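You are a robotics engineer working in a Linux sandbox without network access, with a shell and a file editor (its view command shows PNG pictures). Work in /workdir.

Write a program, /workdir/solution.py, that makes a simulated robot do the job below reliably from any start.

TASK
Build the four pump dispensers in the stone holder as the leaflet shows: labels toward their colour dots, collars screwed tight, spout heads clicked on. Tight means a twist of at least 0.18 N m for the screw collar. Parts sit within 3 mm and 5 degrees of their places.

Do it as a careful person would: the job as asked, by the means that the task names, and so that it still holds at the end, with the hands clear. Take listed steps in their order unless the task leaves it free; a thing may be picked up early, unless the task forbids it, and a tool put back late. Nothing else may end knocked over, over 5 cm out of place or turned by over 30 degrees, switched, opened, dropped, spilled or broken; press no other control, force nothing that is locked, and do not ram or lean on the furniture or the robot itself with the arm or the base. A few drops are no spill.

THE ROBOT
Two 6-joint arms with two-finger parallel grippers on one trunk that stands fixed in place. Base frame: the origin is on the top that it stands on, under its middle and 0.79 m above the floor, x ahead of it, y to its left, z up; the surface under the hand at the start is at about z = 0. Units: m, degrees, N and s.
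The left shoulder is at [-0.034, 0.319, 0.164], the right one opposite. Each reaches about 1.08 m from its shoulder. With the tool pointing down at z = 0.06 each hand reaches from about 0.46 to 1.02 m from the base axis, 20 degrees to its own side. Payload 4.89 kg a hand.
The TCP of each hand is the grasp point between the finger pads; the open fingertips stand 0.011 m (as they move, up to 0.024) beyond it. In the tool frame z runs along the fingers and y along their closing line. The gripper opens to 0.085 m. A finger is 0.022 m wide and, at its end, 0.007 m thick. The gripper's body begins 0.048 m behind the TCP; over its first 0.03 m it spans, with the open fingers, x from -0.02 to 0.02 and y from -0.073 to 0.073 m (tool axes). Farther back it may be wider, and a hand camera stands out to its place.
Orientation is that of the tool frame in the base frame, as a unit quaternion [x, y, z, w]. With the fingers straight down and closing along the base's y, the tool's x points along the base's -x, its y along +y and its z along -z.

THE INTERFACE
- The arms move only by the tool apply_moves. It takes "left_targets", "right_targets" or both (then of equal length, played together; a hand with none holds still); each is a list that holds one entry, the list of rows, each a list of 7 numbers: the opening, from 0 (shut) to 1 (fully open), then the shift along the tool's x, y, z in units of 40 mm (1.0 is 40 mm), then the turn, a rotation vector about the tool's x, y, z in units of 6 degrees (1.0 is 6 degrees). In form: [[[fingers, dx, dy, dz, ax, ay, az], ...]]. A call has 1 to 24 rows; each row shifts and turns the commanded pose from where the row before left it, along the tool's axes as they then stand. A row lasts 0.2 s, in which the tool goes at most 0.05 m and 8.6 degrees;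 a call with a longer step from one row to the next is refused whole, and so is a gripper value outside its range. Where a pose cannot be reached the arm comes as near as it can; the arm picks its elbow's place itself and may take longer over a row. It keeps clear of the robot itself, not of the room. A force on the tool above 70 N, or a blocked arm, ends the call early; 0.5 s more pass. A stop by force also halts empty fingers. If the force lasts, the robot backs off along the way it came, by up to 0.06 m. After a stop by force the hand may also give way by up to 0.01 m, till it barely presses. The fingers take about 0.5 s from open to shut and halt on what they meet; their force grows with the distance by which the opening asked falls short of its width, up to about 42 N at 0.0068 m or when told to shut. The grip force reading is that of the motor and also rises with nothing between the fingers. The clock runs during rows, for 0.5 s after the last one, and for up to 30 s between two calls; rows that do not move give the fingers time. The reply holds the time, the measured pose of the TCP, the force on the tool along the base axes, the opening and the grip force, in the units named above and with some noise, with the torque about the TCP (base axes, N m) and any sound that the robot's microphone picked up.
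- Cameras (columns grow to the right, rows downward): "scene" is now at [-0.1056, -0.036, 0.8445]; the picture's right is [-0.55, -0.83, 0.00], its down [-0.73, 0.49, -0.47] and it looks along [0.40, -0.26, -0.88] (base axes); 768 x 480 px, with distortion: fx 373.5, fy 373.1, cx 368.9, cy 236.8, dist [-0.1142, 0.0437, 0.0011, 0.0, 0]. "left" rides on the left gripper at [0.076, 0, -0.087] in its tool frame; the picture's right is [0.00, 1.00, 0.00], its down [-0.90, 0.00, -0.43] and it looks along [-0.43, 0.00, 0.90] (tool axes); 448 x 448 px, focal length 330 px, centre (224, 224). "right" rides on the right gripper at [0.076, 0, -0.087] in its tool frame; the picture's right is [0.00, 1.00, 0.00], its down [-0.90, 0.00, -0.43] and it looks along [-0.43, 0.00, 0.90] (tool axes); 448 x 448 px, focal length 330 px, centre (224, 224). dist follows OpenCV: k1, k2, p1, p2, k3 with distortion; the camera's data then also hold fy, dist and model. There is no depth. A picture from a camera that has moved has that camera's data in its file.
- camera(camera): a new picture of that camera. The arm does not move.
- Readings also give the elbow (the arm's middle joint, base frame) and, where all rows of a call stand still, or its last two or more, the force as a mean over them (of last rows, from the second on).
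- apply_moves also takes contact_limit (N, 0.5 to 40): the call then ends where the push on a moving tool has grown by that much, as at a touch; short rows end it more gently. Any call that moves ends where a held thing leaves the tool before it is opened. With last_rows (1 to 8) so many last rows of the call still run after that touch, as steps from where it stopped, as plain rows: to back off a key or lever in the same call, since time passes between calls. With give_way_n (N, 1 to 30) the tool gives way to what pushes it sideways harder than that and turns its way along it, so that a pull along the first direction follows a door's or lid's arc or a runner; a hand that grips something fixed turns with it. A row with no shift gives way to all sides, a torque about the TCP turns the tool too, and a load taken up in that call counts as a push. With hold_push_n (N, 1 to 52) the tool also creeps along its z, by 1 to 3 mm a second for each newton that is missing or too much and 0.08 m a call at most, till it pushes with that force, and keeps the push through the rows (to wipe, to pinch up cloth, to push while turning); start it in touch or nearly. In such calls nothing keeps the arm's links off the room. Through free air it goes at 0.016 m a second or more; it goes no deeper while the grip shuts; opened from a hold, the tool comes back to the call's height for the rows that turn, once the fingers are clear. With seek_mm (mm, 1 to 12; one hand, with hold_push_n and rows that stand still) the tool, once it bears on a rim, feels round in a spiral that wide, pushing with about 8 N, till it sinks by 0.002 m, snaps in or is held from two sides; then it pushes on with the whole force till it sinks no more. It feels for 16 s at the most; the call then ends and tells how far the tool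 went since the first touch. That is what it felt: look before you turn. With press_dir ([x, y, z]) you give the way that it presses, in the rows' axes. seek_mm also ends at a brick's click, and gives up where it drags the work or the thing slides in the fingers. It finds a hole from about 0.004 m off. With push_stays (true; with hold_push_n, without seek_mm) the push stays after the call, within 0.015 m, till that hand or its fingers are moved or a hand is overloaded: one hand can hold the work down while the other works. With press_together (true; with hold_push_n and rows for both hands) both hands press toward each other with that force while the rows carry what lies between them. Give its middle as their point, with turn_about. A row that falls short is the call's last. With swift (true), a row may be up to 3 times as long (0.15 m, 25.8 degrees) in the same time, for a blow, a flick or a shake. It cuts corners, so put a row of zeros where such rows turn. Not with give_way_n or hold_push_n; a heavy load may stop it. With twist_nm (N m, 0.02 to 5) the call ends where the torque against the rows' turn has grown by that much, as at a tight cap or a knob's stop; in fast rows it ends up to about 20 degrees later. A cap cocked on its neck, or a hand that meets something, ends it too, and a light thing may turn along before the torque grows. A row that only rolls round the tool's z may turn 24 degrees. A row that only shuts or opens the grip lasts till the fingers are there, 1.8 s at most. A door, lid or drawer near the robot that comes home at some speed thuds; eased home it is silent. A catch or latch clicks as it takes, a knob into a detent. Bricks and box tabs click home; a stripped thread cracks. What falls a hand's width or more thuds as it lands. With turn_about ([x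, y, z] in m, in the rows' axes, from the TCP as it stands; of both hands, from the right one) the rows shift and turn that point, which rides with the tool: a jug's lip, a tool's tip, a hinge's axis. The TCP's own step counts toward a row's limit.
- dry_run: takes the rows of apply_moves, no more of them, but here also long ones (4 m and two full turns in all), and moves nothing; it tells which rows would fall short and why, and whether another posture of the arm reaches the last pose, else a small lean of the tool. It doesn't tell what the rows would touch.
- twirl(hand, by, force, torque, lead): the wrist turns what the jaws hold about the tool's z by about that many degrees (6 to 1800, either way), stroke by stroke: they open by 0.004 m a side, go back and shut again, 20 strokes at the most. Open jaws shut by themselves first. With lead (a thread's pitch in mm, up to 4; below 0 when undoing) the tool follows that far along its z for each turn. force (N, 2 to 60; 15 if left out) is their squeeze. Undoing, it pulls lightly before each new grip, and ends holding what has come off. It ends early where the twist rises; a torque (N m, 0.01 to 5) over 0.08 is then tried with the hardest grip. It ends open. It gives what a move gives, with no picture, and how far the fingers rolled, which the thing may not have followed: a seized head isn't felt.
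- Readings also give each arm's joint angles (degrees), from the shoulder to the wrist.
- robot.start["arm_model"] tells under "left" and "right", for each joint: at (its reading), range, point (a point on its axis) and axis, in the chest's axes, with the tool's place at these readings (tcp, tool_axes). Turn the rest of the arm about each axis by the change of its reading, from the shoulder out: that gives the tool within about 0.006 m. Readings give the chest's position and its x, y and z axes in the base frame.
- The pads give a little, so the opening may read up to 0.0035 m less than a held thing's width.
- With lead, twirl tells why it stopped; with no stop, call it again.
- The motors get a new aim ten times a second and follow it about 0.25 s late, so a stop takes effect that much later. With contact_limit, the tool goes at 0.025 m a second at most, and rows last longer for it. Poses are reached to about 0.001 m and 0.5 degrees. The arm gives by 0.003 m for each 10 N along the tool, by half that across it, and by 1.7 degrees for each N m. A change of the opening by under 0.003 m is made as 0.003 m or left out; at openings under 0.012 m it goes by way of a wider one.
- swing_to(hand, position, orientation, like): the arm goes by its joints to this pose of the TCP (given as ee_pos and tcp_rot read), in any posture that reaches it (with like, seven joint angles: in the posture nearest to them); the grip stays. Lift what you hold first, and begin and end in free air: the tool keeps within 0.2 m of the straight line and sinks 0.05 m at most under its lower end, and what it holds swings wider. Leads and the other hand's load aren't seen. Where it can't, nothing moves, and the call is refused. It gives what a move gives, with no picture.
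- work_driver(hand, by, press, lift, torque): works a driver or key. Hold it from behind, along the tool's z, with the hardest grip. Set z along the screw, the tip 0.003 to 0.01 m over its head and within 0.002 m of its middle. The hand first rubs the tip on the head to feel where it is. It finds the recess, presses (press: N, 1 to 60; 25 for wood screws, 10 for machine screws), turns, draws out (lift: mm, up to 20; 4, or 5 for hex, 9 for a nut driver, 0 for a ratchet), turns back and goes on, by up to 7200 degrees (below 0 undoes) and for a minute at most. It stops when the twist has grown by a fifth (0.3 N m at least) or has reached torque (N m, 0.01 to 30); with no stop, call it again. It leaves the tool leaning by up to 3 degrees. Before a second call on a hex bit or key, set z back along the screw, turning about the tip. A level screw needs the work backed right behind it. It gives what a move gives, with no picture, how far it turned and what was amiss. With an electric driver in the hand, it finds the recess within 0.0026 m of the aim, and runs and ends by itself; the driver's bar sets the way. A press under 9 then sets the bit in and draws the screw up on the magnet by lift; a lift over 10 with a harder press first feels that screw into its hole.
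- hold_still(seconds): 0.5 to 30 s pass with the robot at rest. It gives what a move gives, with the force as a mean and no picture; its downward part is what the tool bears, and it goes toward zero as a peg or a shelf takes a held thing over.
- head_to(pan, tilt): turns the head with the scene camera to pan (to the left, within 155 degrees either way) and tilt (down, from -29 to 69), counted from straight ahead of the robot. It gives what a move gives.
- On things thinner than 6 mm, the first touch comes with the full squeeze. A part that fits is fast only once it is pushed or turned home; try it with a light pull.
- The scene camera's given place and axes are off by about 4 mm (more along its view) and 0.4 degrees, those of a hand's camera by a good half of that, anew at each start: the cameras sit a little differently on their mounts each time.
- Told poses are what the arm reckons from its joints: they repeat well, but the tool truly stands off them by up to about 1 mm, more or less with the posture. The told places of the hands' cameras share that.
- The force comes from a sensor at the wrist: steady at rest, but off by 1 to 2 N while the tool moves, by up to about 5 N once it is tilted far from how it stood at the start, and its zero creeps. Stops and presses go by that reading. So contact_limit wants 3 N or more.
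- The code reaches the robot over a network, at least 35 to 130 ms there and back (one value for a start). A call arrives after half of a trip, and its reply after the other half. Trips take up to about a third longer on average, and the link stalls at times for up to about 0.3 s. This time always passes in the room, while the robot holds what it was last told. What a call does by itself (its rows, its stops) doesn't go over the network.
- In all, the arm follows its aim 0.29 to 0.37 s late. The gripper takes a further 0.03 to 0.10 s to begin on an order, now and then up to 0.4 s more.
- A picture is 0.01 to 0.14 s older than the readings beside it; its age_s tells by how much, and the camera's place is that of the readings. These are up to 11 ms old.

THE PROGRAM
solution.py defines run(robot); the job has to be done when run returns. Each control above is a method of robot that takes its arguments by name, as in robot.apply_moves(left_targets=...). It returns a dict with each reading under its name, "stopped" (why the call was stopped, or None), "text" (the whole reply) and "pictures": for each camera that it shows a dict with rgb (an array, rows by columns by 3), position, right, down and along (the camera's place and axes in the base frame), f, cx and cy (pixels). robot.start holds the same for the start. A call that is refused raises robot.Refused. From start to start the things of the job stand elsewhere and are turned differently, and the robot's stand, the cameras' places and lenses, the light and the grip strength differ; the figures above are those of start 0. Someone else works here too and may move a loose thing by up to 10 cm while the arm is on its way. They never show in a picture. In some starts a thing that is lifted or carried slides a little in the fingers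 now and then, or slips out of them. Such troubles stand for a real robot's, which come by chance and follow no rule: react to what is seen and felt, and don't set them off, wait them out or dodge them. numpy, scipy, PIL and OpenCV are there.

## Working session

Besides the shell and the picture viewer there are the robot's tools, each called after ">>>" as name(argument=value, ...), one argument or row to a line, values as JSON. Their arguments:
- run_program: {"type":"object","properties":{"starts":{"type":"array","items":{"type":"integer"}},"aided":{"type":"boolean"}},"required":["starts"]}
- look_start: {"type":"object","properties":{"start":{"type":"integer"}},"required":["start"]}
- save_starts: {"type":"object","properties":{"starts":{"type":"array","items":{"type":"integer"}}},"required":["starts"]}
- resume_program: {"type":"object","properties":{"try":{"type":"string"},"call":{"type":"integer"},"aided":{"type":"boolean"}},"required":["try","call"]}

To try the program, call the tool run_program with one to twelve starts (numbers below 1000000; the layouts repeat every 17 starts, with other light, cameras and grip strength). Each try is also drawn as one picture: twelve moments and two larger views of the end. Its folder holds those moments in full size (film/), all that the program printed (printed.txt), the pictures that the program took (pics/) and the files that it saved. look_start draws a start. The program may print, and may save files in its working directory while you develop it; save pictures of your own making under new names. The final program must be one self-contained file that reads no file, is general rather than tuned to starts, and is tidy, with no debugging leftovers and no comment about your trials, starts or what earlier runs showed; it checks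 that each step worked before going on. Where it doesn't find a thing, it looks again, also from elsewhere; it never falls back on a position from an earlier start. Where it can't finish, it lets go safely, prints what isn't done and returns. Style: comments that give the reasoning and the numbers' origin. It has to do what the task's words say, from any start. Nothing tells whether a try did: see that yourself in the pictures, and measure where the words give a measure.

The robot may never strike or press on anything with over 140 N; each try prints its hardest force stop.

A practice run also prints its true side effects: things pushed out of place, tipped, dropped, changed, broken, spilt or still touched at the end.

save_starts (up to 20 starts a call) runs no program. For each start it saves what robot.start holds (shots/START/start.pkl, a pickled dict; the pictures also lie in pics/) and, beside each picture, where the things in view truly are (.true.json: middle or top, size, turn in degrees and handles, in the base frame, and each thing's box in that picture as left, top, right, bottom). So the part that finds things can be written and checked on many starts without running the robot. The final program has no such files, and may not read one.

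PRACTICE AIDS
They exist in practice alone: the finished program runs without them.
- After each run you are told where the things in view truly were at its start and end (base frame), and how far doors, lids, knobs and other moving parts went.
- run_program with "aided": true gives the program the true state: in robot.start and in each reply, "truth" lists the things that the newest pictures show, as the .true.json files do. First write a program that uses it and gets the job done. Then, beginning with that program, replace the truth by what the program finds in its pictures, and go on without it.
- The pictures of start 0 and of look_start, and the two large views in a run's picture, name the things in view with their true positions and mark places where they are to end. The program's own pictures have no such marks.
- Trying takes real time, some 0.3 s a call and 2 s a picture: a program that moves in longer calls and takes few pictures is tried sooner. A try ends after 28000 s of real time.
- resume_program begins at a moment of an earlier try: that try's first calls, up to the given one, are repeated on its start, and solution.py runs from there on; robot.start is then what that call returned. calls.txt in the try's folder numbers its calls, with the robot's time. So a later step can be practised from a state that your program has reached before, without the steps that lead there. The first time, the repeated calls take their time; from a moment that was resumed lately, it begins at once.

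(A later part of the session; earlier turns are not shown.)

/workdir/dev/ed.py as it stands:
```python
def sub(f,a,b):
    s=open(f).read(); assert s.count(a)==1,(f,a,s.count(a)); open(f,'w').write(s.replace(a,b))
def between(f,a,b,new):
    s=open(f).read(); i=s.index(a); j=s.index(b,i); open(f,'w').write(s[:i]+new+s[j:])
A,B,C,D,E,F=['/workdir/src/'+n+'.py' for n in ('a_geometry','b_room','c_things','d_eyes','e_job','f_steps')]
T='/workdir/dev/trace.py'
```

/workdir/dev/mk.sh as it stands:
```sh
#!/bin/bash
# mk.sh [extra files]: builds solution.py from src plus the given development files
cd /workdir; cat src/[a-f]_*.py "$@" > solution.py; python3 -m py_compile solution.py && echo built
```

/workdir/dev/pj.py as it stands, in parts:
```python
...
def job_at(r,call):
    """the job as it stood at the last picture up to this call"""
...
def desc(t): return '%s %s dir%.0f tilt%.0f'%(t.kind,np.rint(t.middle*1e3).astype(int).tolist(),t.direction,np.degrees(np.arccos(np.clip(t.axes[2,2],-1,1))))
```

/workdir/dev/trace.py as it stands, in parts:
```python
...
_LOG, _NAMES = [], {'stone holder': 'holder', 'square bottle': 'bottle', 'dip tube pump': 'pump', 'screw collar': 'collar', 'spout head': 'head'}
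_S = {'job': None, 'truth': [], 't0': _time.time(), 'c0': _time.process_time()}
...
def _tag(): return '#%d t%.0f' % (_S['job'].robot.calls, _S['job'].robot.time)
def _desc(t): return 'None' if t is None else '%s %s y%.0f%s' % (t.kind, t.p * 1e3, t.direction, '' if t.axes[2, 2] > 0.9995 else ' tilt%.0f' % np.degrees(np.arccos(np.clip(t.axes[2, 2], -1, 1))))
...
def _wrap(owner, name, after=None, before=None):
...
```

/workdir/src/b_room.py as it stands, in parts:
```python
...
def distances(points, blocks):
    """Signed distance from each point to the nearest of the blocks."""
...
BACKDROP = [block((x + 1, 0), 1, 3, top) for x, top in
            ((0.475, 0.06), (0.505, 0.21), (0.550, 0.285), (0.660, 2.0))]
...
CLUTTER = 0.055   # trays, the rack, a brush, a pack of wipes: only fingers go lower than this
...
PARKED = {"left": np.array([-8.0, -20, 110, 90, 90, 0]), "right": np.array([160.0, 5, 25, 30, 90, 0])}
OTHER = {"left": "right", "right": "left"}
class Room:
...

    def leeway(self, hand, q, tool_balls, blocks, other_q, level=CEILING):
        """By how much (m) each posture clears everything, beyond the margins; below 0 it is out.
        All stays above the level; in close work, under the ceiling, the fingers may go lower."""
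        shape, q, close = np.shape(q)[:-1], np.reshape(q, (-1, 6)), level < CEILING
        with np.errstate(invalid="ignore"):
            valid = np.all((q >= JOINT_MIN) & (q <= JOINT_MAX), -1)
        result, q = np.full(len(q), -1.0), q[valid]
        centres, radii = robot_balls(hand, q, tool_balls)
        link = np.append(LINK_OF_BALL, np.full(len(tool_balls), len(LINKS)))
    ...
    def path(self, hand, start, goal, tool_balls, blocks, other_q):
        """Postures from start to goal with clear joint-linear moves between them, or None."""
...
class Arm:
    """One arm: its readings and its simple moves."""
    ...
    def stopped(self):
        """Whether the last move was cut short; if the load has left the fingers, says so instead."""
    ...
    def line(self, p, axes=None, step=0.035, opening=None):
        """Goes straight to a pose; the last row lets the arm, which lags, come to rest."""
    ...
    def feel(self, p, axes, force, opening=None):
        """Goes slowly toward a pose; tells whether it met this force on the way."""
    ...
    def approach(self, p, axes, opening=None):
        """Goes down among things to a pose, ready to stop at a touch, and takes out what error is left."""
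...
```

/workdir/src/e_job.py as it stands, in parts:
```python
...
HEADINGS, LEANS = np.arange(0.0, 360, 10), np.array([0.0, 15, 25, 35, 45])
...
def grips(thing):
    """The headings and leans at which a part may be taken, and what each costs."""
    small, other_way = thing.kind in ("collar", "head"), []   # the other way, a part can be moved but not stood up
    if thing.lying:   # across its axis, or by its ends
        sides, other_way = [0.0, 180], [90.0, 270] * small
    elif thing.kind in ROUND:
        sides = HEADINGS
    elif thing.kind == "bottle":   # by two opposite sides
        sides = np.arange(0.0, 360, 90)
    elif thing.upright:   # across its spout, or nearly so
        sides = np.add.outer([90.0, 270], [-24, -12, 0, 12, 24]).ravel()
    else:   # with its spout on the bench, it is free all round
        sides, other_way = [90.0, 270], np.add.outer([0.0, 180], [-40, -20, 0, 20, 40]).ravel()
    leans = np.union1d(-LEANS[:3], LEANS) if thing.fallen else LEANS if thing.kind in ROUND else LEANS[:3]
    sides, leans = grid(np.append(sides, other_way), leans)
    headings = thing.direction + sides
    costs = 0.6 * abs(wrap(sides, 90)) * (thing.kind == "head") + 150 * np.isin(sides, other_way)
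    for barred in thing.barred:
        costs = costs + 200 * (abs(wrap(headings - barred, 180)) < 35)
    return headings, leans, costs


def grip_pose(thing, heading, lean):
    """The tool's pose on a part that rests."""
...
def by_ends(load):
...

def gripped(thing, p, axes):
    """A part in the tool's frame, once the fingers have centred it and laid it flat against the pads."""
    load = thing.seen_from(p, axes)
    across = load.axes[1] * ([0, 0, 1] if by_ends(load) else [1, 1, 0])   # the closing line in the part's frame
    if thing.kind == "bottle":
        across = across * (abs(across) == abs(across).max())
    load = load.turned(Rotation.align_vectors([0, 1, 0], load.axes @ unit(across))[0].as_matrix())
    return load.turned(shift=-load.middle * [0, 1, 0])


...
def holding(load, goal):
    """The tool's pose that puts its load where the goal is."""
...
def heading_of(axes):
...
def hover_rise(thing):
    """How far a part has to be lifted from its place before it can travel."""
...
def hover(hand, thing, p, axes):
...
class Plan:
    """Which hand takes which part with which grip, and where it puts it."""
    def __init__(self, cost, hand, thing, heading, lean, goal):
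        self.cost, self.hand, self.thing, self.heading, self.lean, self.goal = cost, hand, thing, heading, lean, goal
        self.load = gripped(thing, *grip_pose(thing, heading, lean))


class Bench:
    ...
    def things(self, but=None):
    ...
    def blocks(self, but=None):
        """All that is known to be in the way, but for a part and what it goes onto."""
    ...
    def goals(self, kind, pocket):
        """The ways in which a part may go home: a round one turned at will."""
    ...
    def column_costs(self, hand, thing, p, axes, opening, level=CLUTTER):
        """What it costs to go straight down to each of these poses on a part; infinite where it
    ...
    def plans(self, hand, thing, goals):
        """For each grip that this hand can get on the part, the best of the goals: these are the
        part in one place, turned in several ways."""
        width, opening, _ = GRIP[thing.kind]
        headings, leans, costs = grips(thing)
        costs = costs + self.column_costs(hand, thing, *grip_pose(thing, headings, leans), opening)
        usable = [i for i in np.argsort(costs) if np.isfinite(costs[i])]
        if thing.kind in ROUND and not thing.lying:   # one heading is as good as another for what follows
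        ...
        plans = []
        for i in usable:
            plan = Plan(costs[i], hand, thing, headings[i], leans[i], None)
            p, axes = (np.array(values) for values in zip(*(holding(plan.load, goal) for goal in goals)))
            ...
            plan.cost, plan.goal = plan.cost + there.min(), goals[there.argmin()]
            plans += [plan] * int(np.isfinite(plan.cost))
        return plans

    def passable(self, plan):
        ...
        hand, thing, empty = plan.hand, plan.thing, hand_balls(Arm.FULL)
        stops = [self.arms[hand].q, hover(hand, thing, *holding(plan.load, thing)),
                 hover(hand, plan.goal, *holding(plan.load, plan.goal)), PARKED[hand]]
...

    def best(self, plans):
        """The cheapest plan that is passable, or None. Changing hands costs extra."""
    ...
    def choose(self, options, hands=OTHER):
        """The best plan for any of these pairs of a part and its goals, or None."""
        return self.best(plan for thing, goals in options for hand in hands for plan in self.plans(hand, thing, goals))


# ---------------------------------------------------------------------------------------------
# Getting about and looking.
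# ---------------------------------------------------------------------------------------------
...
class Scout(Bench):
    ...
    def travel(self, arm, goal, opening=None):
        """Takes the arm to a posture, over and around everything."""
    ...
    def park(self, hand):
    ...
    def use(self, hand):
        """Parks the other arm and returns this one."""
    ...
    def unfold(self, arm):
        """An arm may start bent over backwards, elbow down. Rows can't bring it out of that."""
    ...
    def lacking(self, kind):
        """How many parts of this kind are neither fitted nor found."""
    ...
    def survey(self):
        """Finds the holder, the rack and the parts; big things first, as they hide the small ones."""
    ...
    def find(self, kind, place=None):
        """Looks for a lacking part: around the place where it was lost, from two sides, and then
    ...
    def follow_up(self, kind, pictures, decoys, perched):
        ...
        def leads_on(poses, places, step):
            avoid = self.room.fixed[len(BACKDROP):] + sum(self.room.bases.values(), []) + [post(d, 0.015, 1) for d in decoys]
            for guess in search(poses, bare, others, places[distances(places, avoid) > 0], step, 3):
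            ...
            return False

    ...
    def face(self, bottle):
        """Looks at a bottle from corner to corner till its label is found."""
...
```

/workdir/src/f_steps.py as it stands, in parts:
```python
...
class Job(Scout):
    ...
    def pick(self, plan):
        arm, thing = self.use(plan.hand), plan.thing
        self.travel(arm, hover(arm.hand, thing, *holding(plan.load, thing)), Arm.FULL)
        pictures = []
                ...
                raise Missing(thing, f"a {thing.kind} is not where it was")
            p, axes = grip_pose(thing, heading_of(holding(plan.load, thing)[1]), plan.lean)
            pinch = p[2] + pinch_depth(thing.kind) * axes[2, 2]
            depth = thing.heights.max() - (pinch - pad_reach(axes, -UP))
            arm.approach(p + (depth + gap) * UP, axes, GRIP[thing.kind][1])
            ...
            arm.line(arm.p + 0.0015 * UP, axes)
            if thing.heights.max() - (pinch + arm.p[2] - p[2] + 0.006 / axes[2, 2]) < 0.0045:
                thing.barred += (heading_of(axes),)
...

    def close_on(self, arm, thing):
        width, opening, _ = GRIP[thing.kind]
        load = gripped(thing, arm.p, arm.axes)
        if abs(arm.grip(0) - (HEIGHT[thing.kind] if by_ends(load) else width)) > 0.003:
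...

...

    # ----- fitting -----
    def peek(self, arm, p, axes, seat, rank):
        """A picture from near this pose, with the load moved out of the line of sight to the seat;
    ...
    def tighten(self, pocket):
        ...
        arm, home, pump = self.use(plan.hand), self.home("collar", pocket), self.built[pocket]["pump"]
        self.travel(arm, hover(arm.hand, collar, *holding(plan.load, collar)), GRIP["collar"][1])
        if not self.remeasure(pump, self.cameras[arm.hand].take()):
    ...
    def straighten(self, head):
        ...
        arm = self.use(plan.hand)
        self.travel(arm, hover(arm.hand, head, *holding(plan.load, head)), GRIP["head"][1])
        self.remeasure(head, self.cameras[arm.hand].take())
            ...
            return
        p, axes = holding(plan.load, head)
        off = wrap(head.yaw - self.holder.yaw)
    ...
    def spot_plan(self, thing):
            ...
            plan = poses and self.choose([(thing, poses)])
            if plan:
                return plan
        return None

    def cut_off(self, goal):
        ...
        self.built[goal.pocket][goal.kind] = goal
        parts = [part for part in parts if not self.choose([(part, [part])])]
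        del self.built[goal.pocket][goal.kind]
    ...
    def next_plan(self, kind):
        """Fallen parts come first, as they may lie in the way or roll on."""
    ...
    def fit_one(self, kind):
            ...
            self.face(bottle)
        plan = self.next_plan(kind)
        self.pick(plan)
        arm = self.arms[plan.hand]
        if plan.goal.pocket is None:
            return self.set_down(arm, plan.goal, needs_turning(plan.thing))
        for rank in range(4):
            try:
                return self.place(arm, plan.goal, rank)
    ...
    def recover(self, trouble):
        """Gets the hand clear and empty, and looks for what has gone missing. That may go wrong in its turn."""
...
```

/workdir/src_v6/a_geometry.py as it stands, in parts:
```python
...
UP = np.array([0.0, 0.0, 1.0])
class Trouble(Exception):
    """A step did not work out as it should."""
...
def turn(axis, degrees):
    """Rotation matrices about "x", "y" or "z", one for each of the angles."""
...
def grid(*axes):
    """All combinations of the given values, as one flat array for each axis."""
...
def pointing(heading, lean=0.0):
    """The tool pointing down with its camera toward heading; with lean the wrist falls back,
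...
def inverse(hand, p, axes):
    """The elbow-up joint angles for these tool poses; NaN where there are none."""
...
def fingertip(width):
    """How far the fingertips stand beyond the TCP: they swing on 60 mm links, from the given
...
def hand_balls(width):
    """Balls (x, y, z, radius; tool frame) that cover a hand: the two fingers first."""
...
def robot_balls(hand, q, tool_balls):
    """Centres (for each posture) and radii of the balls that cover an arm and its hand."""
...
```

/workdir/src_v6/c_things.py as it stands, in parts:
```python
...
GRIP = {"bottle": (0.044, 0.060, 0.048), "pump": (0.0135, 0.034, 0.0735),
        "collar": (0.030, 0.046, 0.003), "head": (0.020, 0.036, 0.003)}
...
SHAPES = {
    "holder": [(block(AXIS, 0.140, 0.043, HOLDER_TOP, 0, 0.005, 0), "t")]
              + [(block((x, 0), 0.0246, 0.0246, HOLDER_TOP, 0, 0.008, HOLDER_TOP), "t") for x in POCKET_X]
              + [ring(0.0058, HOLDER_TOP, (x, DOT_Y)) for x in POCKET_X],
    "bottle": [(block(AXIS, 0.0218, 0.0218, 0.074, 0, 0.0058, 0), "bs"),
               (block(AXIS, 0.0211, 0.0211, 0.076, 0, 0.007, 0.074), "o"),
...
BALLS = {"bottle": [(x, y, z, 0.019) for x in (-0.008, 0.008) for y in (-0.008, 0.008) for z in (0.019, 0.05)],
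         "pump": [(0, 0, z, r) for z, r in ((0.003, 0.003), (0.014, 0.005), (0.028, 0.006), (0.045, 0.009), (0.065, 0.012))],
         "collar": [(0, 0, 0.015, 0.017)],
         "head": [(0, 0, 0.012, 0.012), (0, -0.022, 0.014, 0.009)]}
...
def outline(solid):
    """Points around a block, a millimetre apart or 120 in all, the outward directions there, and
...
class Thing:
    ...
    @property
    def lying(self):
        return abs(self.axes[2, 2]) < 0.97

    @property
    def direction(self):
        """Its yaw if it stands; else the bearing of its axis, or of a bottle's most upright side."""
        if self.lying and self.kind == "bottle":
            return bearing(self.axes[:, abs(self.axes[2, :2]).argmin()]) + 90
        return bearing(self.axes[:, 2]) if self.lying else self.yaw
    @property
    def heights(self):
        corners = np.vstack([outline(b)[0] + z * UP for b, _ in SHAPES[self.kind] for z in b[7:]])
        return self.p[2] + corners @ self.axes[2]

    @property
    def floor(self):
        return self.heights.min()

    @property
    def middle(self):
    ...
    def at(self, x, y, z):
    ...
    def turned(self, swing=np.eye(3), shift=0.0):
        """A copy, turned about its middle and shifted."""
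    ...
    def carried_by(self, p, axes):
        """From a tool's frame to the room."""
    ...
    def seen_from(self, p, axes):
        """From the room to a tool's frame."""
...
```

```bash
cd /workdir; export OMP_NUM_THREADS=1 OPENBLAS_NUM_THREADS=1; cat > tmp/hem.py <<'E'
import sys; sys.path.insert(0,'/workdir/dev')
from pj import *
def case(r,call,kind,xy):
    job=job_at(r,call); later=[d for d in job.L if d['call']>call]
    if later: t=min((t for t in things(later[0]) if t.kind==kind),key=lambda t:np.linalg.norm(t.p[:2]*1e3-xy))
    else: t=Thing('head',[0.3054,-0.3438,0.0204],axes=turn('z',-121)@turn('y',177)); t=t.turned(turn('z',-121-t.yaw))
    t.fallen=True; job.loose.append(t); return job,t
CASES=(('032_start15',43,'head',(236,-117)),('032_start15',152,'head',(323,-103)),('032_start15',176,'bottle',(312,-96)),('032_start15',323,'head',(305,-343)),('032_start1',454,'collar',(305,-384)))
if __name__=='__main__':
  for c in CASES:
    job,t=case(*c); print(c,desc(t),'can hold',bool(job.choose([(t,[t])])))
    for hand in OTHER:
        h,l,costs=grips(t); p,axes=grip_pose(t,h,l); q=inverse(hand,p,axes); balls=hand_balls(GRIP[t.kind][1])
        lee=job.room.leeway(hand,q,balls,job.blocks(t),PARKED[OTHER[hand]],CLUTTER); cc=job.column_costs(hand,t,p,axes,GRIP[t.kind][1])
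        for i in np.argsort(-lee)[:3]:
            ce,r=robot_balls(hand,q[i],balls); near_=sorted((round((distances(ce,o.blocks())-r).min()*1e3,1),o.kind) for o in job.things(t))[:2]
            print('  ',hand,h[i].round(),l[i],'%.1f'%(lee[i]*1e3),cc[i],near_,'plans',len(job.plans(hand,t,[t])))
E
python3 tmp/hem.py
```

```text
('032_start15', 43, 'head', (236, -117)) head [243, -110, 11] dir49 tilt90 can hold False
   left 319.0 35.0 -7.2 inf [(np.float64(-5.7), 'holder'), (np.float64(33.2), 'head')] plans 0
   left 139.0 -25.0 -7.5 inf [(np.float64(-6.0), 'holder'), (np.float64(35.2), 'head')] plans 0
   left 319.0 25.0 -7.5 inf [(np.float64(-6.0), 'holder'), (np.float64(35.2), 'head')] plans 0
   right 319.0 35.0 -7.2 inf [(np.float64(-5.7), 'holder'), (np.float64(33.2), 'head')] plans 0
   right 139.0 -25.0 -7.5 inf [(np.float64(-6.0), 'holder'), (np.float64(35.2), 'head')] plans 0
   right 319.0 25.0 -7.5 inf [(np.float64(-6.0), 'holder'), (np.float64(35.2), 'head')] plans 0
('032_start15', 152, 'head', (323, -103)) head [324, -103, 12] dir102 tilt173 can hold False
   left 102.0 -15.0 -0.3 inf [(np.float64(1.2), 'holder'), (np.float64(11.9), 'bottle')] plans 0
   left 102.0 -0.0 -0.7 inf [(np.float64(0.8), 'holder'), (np.float64(17.2), 'bottle')] plans 0
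   left 282.0 -0.0 -0.7 inf [(np.float64(0.8), 'holder'), (np.float64(17.5), 'head')] plans 0
   right 102.0 -15.0 -0.3 inf [(np.float64(1.2), 'holder'), (np.float64(11.9), 'bottle')] plans 0
   right 102.0 -0.0 -0.7 inf [(np.float64(0.8), 'holder'), (np.float64(17.2), 'bottle')] plans 0
   right 282.0 -0.0 -0.7 inf [(np.float64(0.8), 'holder'), (np.float64(17.5), 'head')] plans 0
('032_start15', 176, 'bottle', (312, -96)) bottle [270, -76, 30] dir-26 tilt83 can hold False
   left -26.0 -25.0 -8.0 inf [(np.float64(-6.5), 'head'), (np.float64(-2.3), 'bottle')] plans 0
   left 154.0 25.0 -8.0 inf [(np.float64(-6.5), 'head'), (np.float64(-2.3), 'bottle')] plans 0
   left 154.0 15.0 -8.0 inf [(np.float64(-6.5), 'head'), (np.float64(3.7), 'bottle')] plans 0
   right -26.0 -25.0 -8.0 inf [(np.float64(-6.5), 'head'), (np.float64(-2.3), 'bottle')] plans 0
   right 154.0 25.0 -8.0 inf [(np.float64(-6.5), 'head'), (np.float64(-2.3), 'bottle')] plans 0
   right 154.0 15.0 -8.0 inf [(np.float64(-6.5), 'head'), (np.float64(3.7), 'bottle')] plans 0
('032_start15', 323, 'head', (305, -343)) head [305, -344, 10] dir-121 tilt177 can hold True
   left -101.0 15.0 22.7 8.787132883978071 [(np.float64(37.2), 'collar'), (np.float64(84.8), 'holder')] plans 45
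   left 79.0 -15.0 22.7 6.812867116021928 [(np.float64(37.2), 'collar'), (np.float64(60.1), 'holder')] plans 45
   left 39.0 -15.0 22.7 7.66033703414794 [(np.float64(37.3), 'collar'), (np.float64(86.5), 'holder')] plans 45
   right -141.0 15.0 22.7 6.823361268144519 [(np.float64(37.3), 'collar'), (np.float64(86.5), 'collar')] plans 28
   right -31.0 -15.0 22.7 14.908068320976884 [(np.float64(25.0), 'collar'), (np.float64(61.9), 'pump')] plans 28
   right 149.0 15.0 22.7 6.244721061729373 [(np.float64(25.0), 'collar'), (np.float64(65.1), 'collar')] plans 28
('032_start1', 454, 'collar', (305, -384)) collar [305, -387, 13] dir-91 tilt159 can hold False
   left 179.0 -0.0 11.8 1.2582570533946886 [(np.float64(13.3), 'collar'), (np.float64(34.3), 'pump')] plans 0
   left -1.0 -0.0 11.8 2.3417429466053115 [(np.float64(13.3), 'collar'), (np.float64(34.3), 'pump')] plans 0
   left -1.0 -15.0 11.4 9.011211482431609 [(np.float64(12.9), 'collar'), (np.float64(26.4), 'pump')] plans 0
   right -1.0 -15.0 11.4 13.684917727937002 [(np.float64(12.9), 'collar'), (np.float64(26.4), 'pump')] plans 0
   right 179.0 15.0 11.4 6.355916570187544 [(np.float64(12.9), 'collar'), (np.float64(26.4), 'pump')] plans 0
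   right 179.0 25.0 9.6 10.291972896795523 [(np.float64(11.1), 'collar'), (np.float64(23.8), 'pump')] plans 0
```

```bash
cd /workdir; for r in runs/0*; do if [ -f $r/printed.txt ] && ! grep -q "^DROP" $r/printed.txt; then n=$(grep -c "^PICK\|^pick" $r/printed.txt); s=$(grep -i "slipped out" $r/printed.txt | cut -c1-60 | tr '\n' ' '); echo "$r picks $n $s"; fi; done | awk '$3>0' | tail -70; grep -l "^DROP" runs/*/printed.txt | while read f; do echo $f drops $(grep -c "^DROP" $f) real $(grep -c "held thing left the tool" $f); done
```

```text
runs/020_start0 picks 8 
runs/020_start3 picks 16 
runs/021_start0 picks 16 
runs/021_start13 picks 20 
runs/023_start3 picks 4 
runs/024_start14 picks 17 Trouble: a bottle slipped out of the fingers. 
runs/024_start16 picks 16 
runs/024_start5 picks 17 
runs/024_start7 picks 18 
runs/024_start9 picks 19 
runs/030_start17 picks 16 
runs/030_start19 picks 16 
runs/025_start2/printed.txt drops 9 real 1
runs/025_start4/printed.txt drops 9 real 2
runs/025_start6/printed.txt drops 2 real 0
runs/025_start8/printed.txt drops 2 real 0
runs/026_start10/printed.txt drops 6 real 0
runs/026_start11/printed.txt drops 6 real 0
runs/029_start1/printed.txt drops 7 real 0
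runs/029_start15/printed.txt drops 7 real 0
runs/032_start1/printed.txt drops 7 real 1
runs/032_start15/printed.txt drops 7 real 0
```

```bash
cd /workdir; ls runs | tr '\n' ' '; grep -il "left the tool\|slipped\|lost" runs/*/printed.txt | tr '\n' ' '; echo; for f in $(grep -l "held thing left the tool" runs/*/printed.txt); do echo == $f; grep -B3 -A8 "held thing left the tool" $f | grep -i "^PICK\|left the tool\|TIDY\|EXAMINE\|TRUE\|slipped" | cut -c1-170; done
```

```text
002_start1 004_start12 005_start12 006_start12 007_start12 008_start12 009_start12 010_start12 011_start12 012_start12 013_start14 014_start14 015_start12 016_start0 017_start0 018_start13 018_start3 019_start14 019_start7 020_start0 020_start3 021_start0 021_start13 022_start13 023_start3 024_start14 024_start16 024_start2 024_start5 024_start7 024_start9 025_start2 025_start4 025_start6 025_start8 026_start10 026_start11 027_start10 028_start10 029_start1 029_start15 030_start17 030_start19 031_start1 031_start10 032_start1 032_start15 runs/018_start13/printed.txt runs/024_start14/printed.txt runs/025_start2/printed.txt runs/025_start4/printed.txt runs/025_start6/printed.txt runs/025_start8/printed.txt runs/026_start10/printed.txt runs/026_start11/printed.txt runs/029_start1/printed.txt runs/029_start15/printed.txt runs/032_start1/printed.txt runs/032_start15/printed.txt 
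== runs/024_start14/printed.txt
      #72 t195 apply_moves ['heard: thud', 'stopped in row 8 (left hand): the held thing left the tool; the commanded pose is now the measured one', 'stopped in row 8 (le
Trouble: a bottle slipped out of the fingers.
  TIDY #73 t196 [421.9   3.5 197.7]
== runs/025_start2/printed.txt
    in_hand pic64 moved [-0.3  0.1 -0.6] turn [-0.3  0.6  0.1] sc 0.37 ERR [-0.9 -0.1 -1.8] 0 truetilt 90
      #219 t542 apply_moves ['stopped in row 8 (left hand): the held thing left the tool; the commanded pose is now the measured one', 'stopped in row 8 (left hand): the 
Trouble: a bottle slipped out of the fingers.
  TIDY #220 t543 [342.9  -2.7 170.7]
    TRUE [([376, -212, 57], 0), ([309, -219, 57], 0), ([405, -70, 30], 79), ([173, -229, 57], 0)]
PICK #226 t558 left bottle [ 410.2 -118.6   25.1] y97 tilt97 heading 97 lean 0 cost 88 -> None bottle [204.4  69.4  34.6] y-8 tilt97 cpu 183 real 823
    measure pic[67] bottle moved [-1.6  2.6 11.8] -0 sc 0.55 ERR [-1.6 -0.7 -2.8] 177 truetilt 79
== runs/025_start4/printed.txt
    in_hand pic139 moved [ 0.1  0.2 -0.1] turn [ 0.4  0.6 -0.4] sc 0.71 ERR [-0.5  0.   0. ] -0 truetilt 1
      #541 t1158 apply_moves ['stopped in row 4 (right hand): the held thing left the tool; the commanded pose is now the measured one', 'stopped in row 4 (right hand): t
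Trouble: a head slipped out of the fingers.
  TIDY #542 t1159 [224.8 -13.5 165. ]
    TRUE [([230, 156, 12], 82), ([258, -96, 16], 0), ([325, -6, 18], 174), ([201, -121, 16], 0)]
PICK #550 t1178 right head [ 211.5 -121.4    5.9] y-91 heading 179 lean 0 cost 3 -> 0 head [ 363.2 -431.2  122.5] y110 cpu 238 real 1556
  TIDY #591 t1283 [ 360.7 -428.9  164.2]
      #593 t1289 apply_moves ['stopped in row 23 (right hand): the held thing left the tool; the commanded pose is now the measured one', 'stopped in row 23 (right hand):
Trouble: a head slipped out of the fingers.
  TIDY #594 t1290 [ 210.  -120.7  155.9]
    TRUE [([230, 156, 12], 82), ([258, -96, 16], 0), ([325, -6, 18], 174), ([429, -188, 8], 90)]
PICK #620 t1349 right head [267.5 -99.3   5.6] y-109 heading -19 lean 0 cost 3 -> 0 head [ 363.2 -431.2  122.5] y110 cpu 326 real 1856
== runs/032_start1/printed.txt
    in_hand pic124 moved [ 0.6 -1.5  0.1] turn [ 0.   1.6 -0.7] sc 0.61 ERR [-1.4  1.9  1.6] -28 truetilt 85
    feel #501 t1656 True off [-0.4 -0.2 14.1] f [ 0.5  0.5 -0.1] w 20.1
    in_hand pic125 moved [-2.4 -2.4 -0.2] turn [-27.3  -0.   23.5] sc 0.55 ERR [-6.  -6.2  8.5] -170 truetilt 91
      #507 t1667 apply_moves ['heard: thud', 'stopped in row 18 (left hand): the held thing left the tool; the commanded pose is now the measured one', 'stopped in row 18
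  TIDY #508 t1668 [ 204.3 -130.1  151. ]
Trouble: a head slipped out of the fingers.
  EXAMINE #516 t1692 head [ 201.5 -170.8   13.5] y68 tilt90 -> head [ 202.6 -172.4   10. ] y71 tilt90 fallen True sc 0.81 ERR [ 1.3 -0.2  2.4] -171 truetilt 90
    TRUE [([185, 105, 10], 0), ([210, -250, 27], 90), ([200, 34, 16], 0), ([214, -166, 8], 90)]
```

```bash
cd /workdir; export OMP_NUM_THREADS=1 OPENBLAS_NUM_THREADS=1; grep -n "\.lying\|\.upright" src/*.py | cut -c1-190
```

```text
src/c_things.py:114:        if self.lying and self.kind == "bottle":
src/c_things.py:116:        return bearing(self.axes[:, 2]) if self.lying else self.yaw
src/c_things.py:169:        if not self.upright:
src/d_eyes.py:237:    if thing.kind in ("bottle", "collar") and thing.lying:   # its dark hole only shows from above
src/d_eyes.py:336:             [0] if fitted or (thing.kind in ROUND and not thing.lying) else [0, -8, 8])
src/e_job.py:21:    if thing.lying:   # across its axis, or by its ends
src/e_job.py:27:    elif thing.upright:   # across its spout, or nearly so
src/e_job.py:44:    if not thing.lying:
src/e_job.py:45:        low += 0.005 * (thing.kind == "head" and not thing.upright)   # over its spout
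src/e_job.py:73:    return not thing.upright and not by_ends(load) and (thing.lying or load.kind != "head" or abs(load.axes[1, 1]) < 0.7)
src/e_job.py:187:        if thing.kind in ROUND and not thing.lying:   # one heading is as good as another for what follows
src/e_job.py:411:        standing = part.upright and measure(rest_poses(kind)[0].moved(part.p, turn("z", part.yaw)), pictures, others)
src/f_steps.py:90:        if not thing.lying:   # upside down: a head goes onto its back, with the spout in the air
src/f_steps.py:316:        options = [(5 if poses[0].upright else min(self.turning_room(hand, poses[0]), 5), hand, poses)
src/f_steps.py:324:        if (thing.kind == "pump" and thing.upright) or not self.choose([(thing, [thing])]):
src/f_steps.py:332:            poses = poses * bool(onward(poses[0])) if thing.upright else list(filter(onward, poses[::3]))
```

```bash
cd /workdir; export OMP_NUM_THREADS=1 OPENBLAS_NUM_THREADS=1; python3 - <<'E'
import sys; sys.path.insert(0,'/workdir/dev')
from ed import *
sub(C,'''    def lying(self):
        return abs(self.axes[2, 2]) < 0.97
''','''    def lying(self):
        """A stout part that only leans, by up to 40 degrees, can be taken like one that stands."""
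        return abs(self.axes[2, 2]) < (0.97 if self.kind == "pump" else 0.77)

    @property
    def inverted(self):
        return self.axes[2, 2] < 0 and not self.lying
''')
sub(C,'''    def heights(self):
        corners = np.vstack([outline(b)[0] + z * UP for b, _ in SHAPES[self.kind] for z in b[7:]])
        return self.p[2] + corners @ self.axes[2]

    @property
    def floor(self):
        return self.heights.min()
''','''    def corners(self):
        return self.p + np.vstack([outline(b)[0] + z * UP for b, _ in SHAPES[self.kind] for z in b[7:]]) @ self.axes.T

    @property
    def floor(self):
        return self.corners[:, 2].min()

    @property
    def top(self):
        return self.corners[:, 2].max()
''')
sub(F,"depth = thing.heights.max() - ","depth = thing.top - ")
sub(F,"if thing.heights.max() - (pinch","if thing.top - (pinch")
sub(E,"    elif thing.upright:   # across its spout","    elif not thing.inverted:   # across its spout")
sub(E,'(thing.kind == "head" and not thing.upright)','(thing.kind == "head" and thing.inverted)')
sub(E,'''    return not thing.upright and not by_ends(load) and (thing.lying or load.kind != "head" or abs(load.axes[1, 1]) < 0.7)''',
'''    along_spout = load.kind == "head" and abs(load.axes[1, 1]) > 0.7
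    return not by_ends(load) and (thing.lying or (thing.inverted and not along_spout))''')
sub(F,"        if not thing.lying:   # upside down: a head goes","        if thing.inverted:   # a head goes")
sub(E,'''        self.load = gripped(thing, *grip_pose(thing, heading, lean))
''','''        self.aim = thing.seen_from(*grip_pose(thing, heading, lean))   # the part between the open fingers
        self.load = gripped(self.aim)

    @property
    def grip(self):
        """The tool's pose on the part, as that was last measured."""
        return holding(self.aim, self.thing)
''')
sub(E,'''def gripped(thing, p, axes):
    """A part in the tool's frame, once the fingers have centred it and laid it flat against the pads."""
    load = thing.seen_from(p, axes)
''','''def gripped(load):
    """A part in the tool's frame, once the fingers have centred it and laid it flat against the pads."""
''')
sub(E,'''    if thing.kind == "bottle":
        across = across''','''    if load.kind == "bottle":
        across = across''')
sub(F,"load = gripped(thing, arm.p, arm.axes)","load = gripped(thing.seen_from(arm.p, arm.axes))")
sub(E,"hover(hand, thing, *holding(plan.load, thing)),","hover(hand, thing, *plan.grip),")
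sub(F,"self.travel(arm, hover(arm.hand, thing, *holding(plan.load, thing)), Arm.FULL)","self.travel(arm, hover(arm.hand, thing, *plan.grip), Arm.FULL)")
sub(F,"heading_of(holding(plan.load, thing)[1])","heading_of(plan.grip[1])")
sub(F,"hover(arm.hand, collar, *holding(plan.load, collar))","hover(arm.hand, collar, *plan.grip)")
sub(F,"hover(arm.hand, head, *holding(plan.load, head))","hover(arm.hand, head, *plan.grip)")
sub(F,"p, axes = holding(plan.load, head)","p, axes = plan.grip")
between(E,"            plan = Plan(costs[i], hand, thing, headings[i], leans[i], None)","            plans += [plan]",'''            plan = Plan(costs[i], hand, thing, headings[i], leans[i], thing)
            if goals:
                p, axes = (np.array(values) for values in zip(*(holding(plan.load, goal) for goal in goals)))
                there = self.column_costs(hand, goals[0], p, axes, width + 0.010)
                plan.cost, plan.goal = plan.cost + there.min(), goals[there.argmin()]
''')
sub(E,'''        return self.best(plan for thing, goals in options for hand in hands for plan in self.plans(hand, thing, goals))
''','''        return self.best(plan for thing, goals in options for hand in hands for plan in self.plans(hand, thing, goals))

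    def reachable(self, thing):
        return self.choose([(thing, [])]) is not None
''')
sub(F,"or not self.choose([(thing, [thing])]):","or not self.reachable(thing):")
sub(F,"if not self.choose([(part, [part])])]","if not self.reachable(part)]")
sub(F,'''    # ----- fitting -----
''','''    def drag(self, thing):
        """Draws a part 0.04 m away from what hems it in, with the shut fingers pressing on its top,
        and looks for it there. Tells whether a hand got at it."""
        body, steps = np.array([thing.at(*ball[:3]) for ball in BALLS[thing.kind]]), np.array([0.25, 0.5, 1])
        shifts = 0.04 * turn("z", HEADINGS)[..., 0]
        room = distances(body + shifts[:, None, None] * steps[:, None, None], self.blocks(thing) + self.room.all_fixed())
        shift = shifts[room.min(-1).sum(-1).argmax()]
        axes = pointing(*grid(HEADINGS, np.union1d(-LEANS[:3], LEANS)))
        # A leaning hand bears on the lower edge of its fingertips, 11 mm from their middle.
        bears = fingertip(0) * axes[..., 2] - 0.011 * np.sign(axes[:, 2:, 0].round(3)) * axes[..., 0]
        p = thing.corners[thing.corners[:, 2] > thing.top - 0.001].mean(0) - bears
        options = [(cost, hand, i) for hand in self.arms for i, cost in
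                   enumerate(sum(self.column_costs(hand, thing, p + t * shift, axes, 0) for t in (0, 0.5, 1))) if np.isfinite(cost)]
        if not options:
            return False
        _, hand, i = min(options)
        arm = self.use(hand)
        self.travel(arm, hover(hand, thing, p[i], axes[i]), 0)
        arm.approach(p[i] + 0.006 * UP, axes[i])
        if arm.feel(p[i] - 0.004 * UP, axes[i], 3):   # 1.5 mm deeper, the arm's give keeps about 5 N on it
            arm.feel(arm.p + shift - 0.0015 * UP, axes[i], 12)
        arm.line(arm.p + hover_rise(thing) * UP)
        self.loose.remove(thing)
        self.find(thing.kind, thing.middle + shift)
        return True

    # ----- fitting -----
''')
sub(B,'''    def leeway(self''','''    def all_fixed(self):
        return self.fixed + sum(self.bases.values(), [])

    def leeway(self''')
sub(E,"avoid = self.room.fixed[len(BACKDROP):] + sum(self.room.bases.values(), []) + ","avoid = self.room.all_fixed()[len(BACKDROP):] + ")
sub(F,'''            if plan:
                return plan
        raise Trouble(f"no hand gets at a {kind}")
''','''            if plan:
                return plan
        return None
''')
sub(F,'''        plan = self.next_plan(kind)
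''','''        plan = self.next_plan(kind)
        if plan is None:   # a bottle or a pump that stands would only be pulled over
            low = [t for t in self.loose if t.kind == kind and (t.lying or kind in ("collar", "head"))]
            if any(self.drag(part) for part in low if not self.reachable(part)):
                return
            raise Trouble(f"no hand gets at a {kind}")
''')
E
grep -n "heights" src/*.py dev/*.py | cut -c1-120; python3 tmp/hem.py 2>&1 | grep "can hold\|Error"
cat > dev/x_drag.py <<'E'

_KINDS = ['head', 'collar', 'bottle', 'pump', 'head']
def _drill(j):
    j.park("left"); j.unfold(j.arms["right"]); j.survey()
    rng = np.random.default_rng(int(abs(j.robot.start['pictures']['scene']['position'][0]) * 1e6))
    def drag(t):
        print('DRAG', _tag(), _desc(t), 'reachable', j.reachable(t))
        try: print('DRAGGED', j.drag(t), _desc(j.loose[-1]), (j.loose[-1].middle - t.middle) * 1e3)
        except Trouble as e: j.recover(e)
    for kind in ('head', 'collar'): drag([t for t in j.loose if t.kind == kind][0])
    for kind in _KINDS:
        try:
            for b in [t for t in j.loose if not t.fallen and not t.faced]: j.face(b)
            parts = [t for t in j.loose if t.kind == kind and not t.fallen]
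            plan = next(filter(None, (j.choose([(parts[i], j.goals(kind, int(rng.integers(4))))]) for i in rng.permutation(len(parts)))), None)
            j.pick(plan); arm = j.arms[plan.hand]
            goal = hover(arm.hand, plan.goal, *holding(arm.load, plan.goal))
            try: j.travel(arm, arm.q + rng.uniform(0.3, 0.6) * (goal - arm.q))
            except Trouble as t:
                if not arm.load: raise
            print('DROP', _tag(), _desc(arm.load.carried_by(arm.p, arm.axes)))
            arm.grip(GRIP[kind][0] + 0.02); arm.grip(0); arm.stopped()
        except Trouble as e: j.recover(e)
        if not j.lacking(kind) and j.loose[-1].kind == kind and (j.loose[-1].lying or kind in ('head', 'collar')): drag(j.loose[-1])
Job.build = _drill
def _show_truth(r, j, kind, place=None):
    print('    TRUE', [(np.rint(np.array(x['centre']) * 1e3).astype(int).tolist(), x['tilt']) for x in _S['truth'] if _NAMES.get(x['name']) == kind])
_wrap(Job, 'find', _show_truth)
E
dev/mk.sh dev/trace.py dev/x_drag.py
```

```text
src/d_eyes.py:31:            heights = np.arange(bottom + 0.001, top - 0.0005, 0.001)
src/d_eyes.py:33:                points.append([x, y, 0] + np.outer(heights, UP))
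src/d_eyes.py:34:                directions.append(np.tile(UP, (len(heights), 1)))
src/d_eyes.py:414:    patch = lambda *heights: side.p + np.column_stack(grid(np.linspace(-0.012, 0.012, 7), [-0.022], he
src/e_job.py:6:HOVER_LOOSE, HOVER_FITTED = 0.128, 0.160   # heights for a carried part: over the rack, over the heads
('032_start15', 43, 'head', (236, -117)) head [243, -110, 11] dir49 tilt90 can hold False
('032_start15', 152, 'head', (323, -103)) head [324, -103, 12] dir102 tilt173 can hold False
('032_start15', 176, 'bottle', (312, -96)) bottle [270, -76, 30] dir-26 tilt83 can hold False
('032_start15', 323, 'head', (305, -343)) head [305, -344, 10] dir-121 tilt177 can hold True
('032_start1', 454, 'collar', (305, -384)) collar [305, -387, 13] dir-1 tilt159 can hold True
built
```

>>> run_program(
  starts=[15,5],
  aided=true,
)

```text
start 15: the program ran to its end; ended at 843 s after 218 calls; force stops 0; side effects: none; picture: runs/033_start15/film.png
truly, at the start (base frame, m): stone holder middle [0.332, -0.159, 0.016], turned 7.0 degrees; square bottle middle [0.42, -0.021, 0.053], turned -90.0 degrees; square bottle middle [0.343, 0.057, 0.053], turned -90.0 degrees; square bottle middle [0.42, 0.057, 0.053], turned -90.0 degrees; square bottle middle [0.343, -0.021, 0.053], turned -90.0 degrees; dip tube pump middle [0.404, -0.493, 0.06], turned -90.0 degrees; spout head middle [0.313, 0.12, 0.01], turned 135.0 degrees; spout head middle [0.197, -0.303, 0.01], turned -66.0 degrees; screw collar middle [0.416, -0.585, 0.009], turned 178.0 degrees; spout head middle [0.187, 0.051, 0.016], turned -157.0 degrees; screw collar middle [0.404, -0.435, 0.015], turned -90.0 degrees; spout head middle [0.27, -0.018, 0.016], turned -120.0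 degrees; flip lid middle [0.535, 0.002, 0.179], turned to -0.0 degrees (shut 0.0, open 150.0); bottle cap middle [0.561, -0.124, 0.15], turned -87.0 degrees; lotion bottle middle [0.535, 0.002, 0.087], turned -90.0 degrees; wipes lid middle [0.139, -0.771, 0.055], turned to 163.2 degrees (shut 0.0, open 172.0)
truly, at the end (base frame, m): stone holder middle [0.332, -0.159, 0.016], turned 7.0 degrees; square bottle middle [0.417, -0.024, 0.029], turned 4.0 degrees; square bottle middle [0.343, 0.057, 0.053], turned -90.0 degrees; square bottle middle [0.42, 0.057, 0.053], turned -90.0 degrees; square bottle middle [0.343, -0.021, 0.053], turned -89.0 degrees; dip tube pump middle [0.28, -0.37, 0.009], turned 50.0 degrees; dip tube pump middle [0.272, -0.493, 0.06], turned -90.0 degrees; dip tube pump middle [0.338, -0.493, 0.06], turned -90.0 degrees; dip tube pump middle [0.404, -0.493, 0.06], turned -90.0 degrees; screw collar middle [0.206, -0.435, 0.015], turned -90.0 degrees; spout head middle [0.313, 0.12, 0.01], turned 135.0 degrees; screw collar middle [0.258, -0.442, 0.015], turned -41.0 degrees; spout head middle [0.257, -0.274, 0.01], turned 121.0 degrees; screw collar middle [0.318, -0.302, 0.009], turned -57.0 degrees; spout head middle [0.187, 0.051, 0.016], turned -157.0 degrees; screw collar middle [0.404, -0.435, 0.015], turned -90.0 degrees
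truly, parts that move: flip lid turns from 0 (shut) to 150 (open) degrees: -0 at the start, -0 to -0 on the way, -0 at the end; wipes lid turns from 0 (shut) to 172 (open) degrees: 163.2 at the start, 163.2 to 163.2 on the way, 163.2 at the end
arch pump pic[46] 14s 
      pump [ 323.  -395.6    4.1] y151 tilt83 sc 0.78
  EXAMINE #191 t708 pump [ 323.  -395.6    4.1] y151 tilt83 -> pump [ 323.7 -395.3    4.2] y151 tilt84 fallen True sc 0.78 ERR [-0.6 -0.6  0.8] truetilt 83
    TRUE [([280, -370, 9], 83), ([272, -493, 60], 0), ([338, -493, 60], 0), ([404, -493, 60], 0)]
DRAGGED True pump [ 323.7 -395.3    4.2] y151 tilt84 [-6.9  3.3  0.5]
PICK #191 t708 left head [ 279.  -280.4    0. ] y79 heading 169 lean 0 cost 16 -> 3 head [ 433.7 -147.7  122.5] y7 cpu 398 real 799
    measure pic[49] head [ 279.  -280.4    0. ] y79 -> NONE ERR [ 22.8 -10.3   0. ] -27
    feel #194 t736 False off [ 0.2 -0.   0.3] f [ 0.1 -0.2  0. ] w 36.3
    measure pic[49, 50] head [ 279.  -280.4    0. ] y79 -> NONE ERR [ 22.8 -10.3   0. ] -27
  TIDY #195 t736 [ 279.2 -280.4   62.3]
Trouble: a head is not where it was.
  search head pic[51] 13s 
      head [ 256.5 -275.5    4.4] y107 tilt3 sc 0.83
      head [ 442.7 -510.4   13.3] y53 tilt92 sc 0.61
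    measure pic[52, 53] head moved [ 0.4  1.  -1.4] -0 sc 0.76 ERR [ 0.3 -0.9 -0. ] 0
  EXAMINE #202 t761 head [ 256.5 -275.5    4.4] y107 tilt3 -> head [ 256.7 -275.7    0. ] y106 fallen False sc 0.82 ERR [ 0.3 -0.9 -0. ] 0
    TRUE [([313, 120, 10], 0), ([266, -272, 10], 0), ([187, 51, 16], 0)]
DRAG #202 t761 head [ 256.7 -275.7    0. ] y106 reachable True
    feel #204 t787 False off [-0.5 -0.  -0.1] f [ 0.4 -0.2  0.6] w 0.0
    feel #206 t789 True off [-0.1  0.7  4.8] f [ 0.  -0.7  0.6] w 0.0
    feel #207 t792 False off [-0.1  0.2 -0.3] f [ 0.4 -0.3  0.1] w 0.0
  search head pic[54] 16s 
      head [ 247.7 -280.3    2.3] y121 sc 0.75
      head [ 507.7 -532.1    2.7] y62 tilt9 sc 0.57
      head [ 444.7 -509.1   13.1] y49 tilt94 sc 0.54
    measure pic[55, 56] head moved [-1.4  0.7 -1.1] -0 sc 0.88 ERR [-0.5 -0.3 -0. ] 0
  EXAMINE #214 t818 head [ 247.7 -280.3    2.3] y121 -> head [ 248.  -279.5    0. ] y121 fallen False sc 0.78 ERR [-0.5 -0.3 -0. ] 0
    TRUE [([313, 120, 10], 0), ([257, -274, 10], 0), ([187, 51, 16], 0), ([270, -18, 16], 0)]
DRAGGED True head [ 248.  -279.5    0. ] y121 [-8.7 -3.9  0. ]
Not done: no bottle in place 1; no pump in place 1; no collar in place 1; no head in place 1; no bottle in place 2; no pump in place 2; no collar in place 2; no head in place 2; no bottle in place 3; no pump in place 3; no collar in place 3; no head in place 3; no bottle in place 4; no pump in place 4; no collar in place 4; no head in place 4.
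END #218 t842 cpu 463 real 934

start 5: the program ran to its end; ended at 771 s after 215 calls; force stops 0; side effects: none; picture: runs/033_start5/film.png
truly, at the start (base frame, m): stone holder middle [0.285, -0.174, 0.016], turned -8.0 degrees; square bottle middle [0.42, 0.079, 0.053], turned -90.0 degrees; square bottle middle [0.343, 0.157, 0.053], turned -90.0 degrees; square bottle middle [0.42, 0.157, 0.053], turned -90.0 degrees; square bottle middle [0.333, 0.082, 0.053], turned -38.0 degrees; dip tube pump middle [0.272, -0.393, 0.06], turned -90.0 degrees; dip tube pump middle [0.338, -0.393, 0.06], turned -90.0 degrees; dip tube pump middle [0.404, -0.393, 0.06], turned -90.0 degrees; spout head middle [0.289, 0.218, 0.01], turned 118.0 degrees; screw collar middle [0.255, -0.338, 0.015], turned 151.0 degrees; spout head middle [0.191, 0.064, 0.016], turned 23.0 degrees; screw collar middle [0.377, -0.484, 0.009], turned 158.0 degrees; spout head middle [0.288, 0.148, 0.016], turned 39.0 degrees; screw collar middle [0.404, -0.335, 0.015], turned -90.0 degrees; spout head middle [0.228, -0.021, 0.01], turned -35.0 degrees; bottle cap middle [0.559, -0.143, 0.185], turned -88.0 degrees
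truly, at the end (base frame, m): stone holder middle [0.285, -0.174, 0.016], turned -8.0 degrees; square bottle middle [0.419, 0.083, 0.053], turned -90.0 degrees; square bottle middle [0.342, 0.161, 0.053], turned -90.0 degrees; square bottle middle [0.358, 0.007, 0.047], turned -55.0 degrees; square bottle middle [0.332, 0.086, 0.053], turned -38.0 degrees; dip tube pump middle [0.151, -0.281, 0.012], turned -124.0 degrees; dip tube pump middle [0.272, -0.393, 0.06], turned -90.0 degrees; dip tube pump middle [0.338, -0.393, 0.06], turned -90.0 degrees; dip tube pump middle [0.404, -0.393, 0.06], turned -90.0 degrees; screw collar middle [0.232, -0.447, 0.009], turned 14.0 degrees; spout head middle [0.322, 0.018, 0.008], turned -166.0 degrees; screw collar middle [0.255, -0.338, 0.015], turned 151.0 degrees; spout head middle [0.189, 0.068, 0.016], turned 24.0 degrees; screw collar middle [0.353, -0.292, 0.015], turned -69.0 degrees; spout head middle [0.264, 0.14, 0.014], turned -83.0 degrees; screw collar middle [0.404, -0.335, 0.015], turned -90.0 degrees
truly, parts that move: flip lid turns from 0 (shut) to 150 (open) degrees: -0 at the start, -0 to -0 on the way, -0 at the end
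e off [-0.3 -0.5  3.3] f [ 0.4 -0.1 -0.1] w 0.0
    feel #180 t611 False off [-0.9 -0.2 -0.3] f [ 0.5 -0.5 -0.7] w 0.0
  search pump pic[47] 18s 
      pump [ 192.5 -309.4    5.7] y145 tilt84 sc 0.70
  EXAMINE #187 t638 pump [ 192.5 -309.4    5.7] y145 tilt84 -> pump [ 192.8 -309.    11.5] y146 tilt90 fallen True sc 0.82 ERR [-0.6  0.3 -0.5] truetilt 90
    TRUE [([151, -281, 12], 90), ([272, -393, 60], 0), ([338, -393, 60], 0), ([404, -393, 60], 0)]
DRAGGED True pump [ 192.8 -309.    11.5] y146 tilt90 [-1.2  0.4 -0.5]
PICK #187 t638 left head [233.7 -12.5   0.1] y-35 heading 55 lean 0 cost 2 -> 3 head [ 385.9 -188.3  122.5] y-8 cpu 386 real 754
    measure pic[50] head moved [ 0.1 -0.4 -0.1] -0 sc 0.88 (no truth)
    feel #190 t661 False off [ 0.7  0.4 -0.1] f [ 0.2 -0.6 -0.1] w 36.4
    measure pic[50, 51] head [233.7 -12.9   0. ] y-35 -> NONE (no truth)
  TIDY #192 t662 [233.4 -13.   62.2]
Trouble: a head is not where it was.
  search head pic[52] 16s 
      head [175.2 -18.9   2.9] y-38 tilt3 sc 0.92
      head [ 246.9 -277.6   11.7] y12 tilt88 sc 0.53
      head [187.8  -1.2  12.7] y-56 tilt94 sc 0.50
    measure pic[53, 54] head moved [ 0.4 -0.7 -0.6] -1 sc 0.80 (no truth)
  EXAMINE #199 t687 head [175.2 -18.9   2.9] y-38 tilt3 -> head [174.1 -20.2   0. ] y-38 fallen False sc 0.86 (no truth)
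    TRUE [([322, 18, 8], 90), ([189, 68, 16], 0), ([264, 140, 14], 90)]
DRAG #199 t687 head [174.1 -20.2   0. ] y-38 reachable True
    feel #201 t714 False off [ 0.4  0.2 -0.6] f [ 0.6 -1.  -0.2] w 0.0
    feel #203 t716 True off [-0.1  0.1  4.5] f [-0.1 -0.9  0.7] w 0.0
    feel #204 t719 False off [ 0.7 -0.9  1.3] f [ 1.9 -1.1  4. ] w 0.0
  search head pic[55] 19s 
      head [142.2 -20.5   2.2] y-37 tilt3 sc 0.80
      head [  75.3 -226.5   12.3] y169 tilt90 sc 0.60
    measure pic[56, 57] head moved [-0.   0.4 -0.1] 0 sc 0.86 (no truth)
  EXAMINE #211 t747 head [142.2 -20.5   2.2] y-37 tilt3 -> head [141.5 -21.7   0. ] y-38 fallen False sc 0.86 (no truth)
    TRUE [([322, 18, 8], 90), ([189, 68, 16], 0), ([264, 140, 14], 90)]
DRAGGED True head [141.5 -21.7   0. ] y-38 [-32.6  -1.5   0. ]
Not done: no bottle in place 1; no pump in place 1; no collar in place 1; no head in place 1; no bottle in place 2; no pump in place 2; no collar in place 2; no head in place 2; no bottle in place 3; no pump in place 3; no collar in place 3; no head in place 3; no bottle in place 4; no pump in place 4; no collar in place 4; no head in place 4.
END #215 t771 cpu 459 real 897
```

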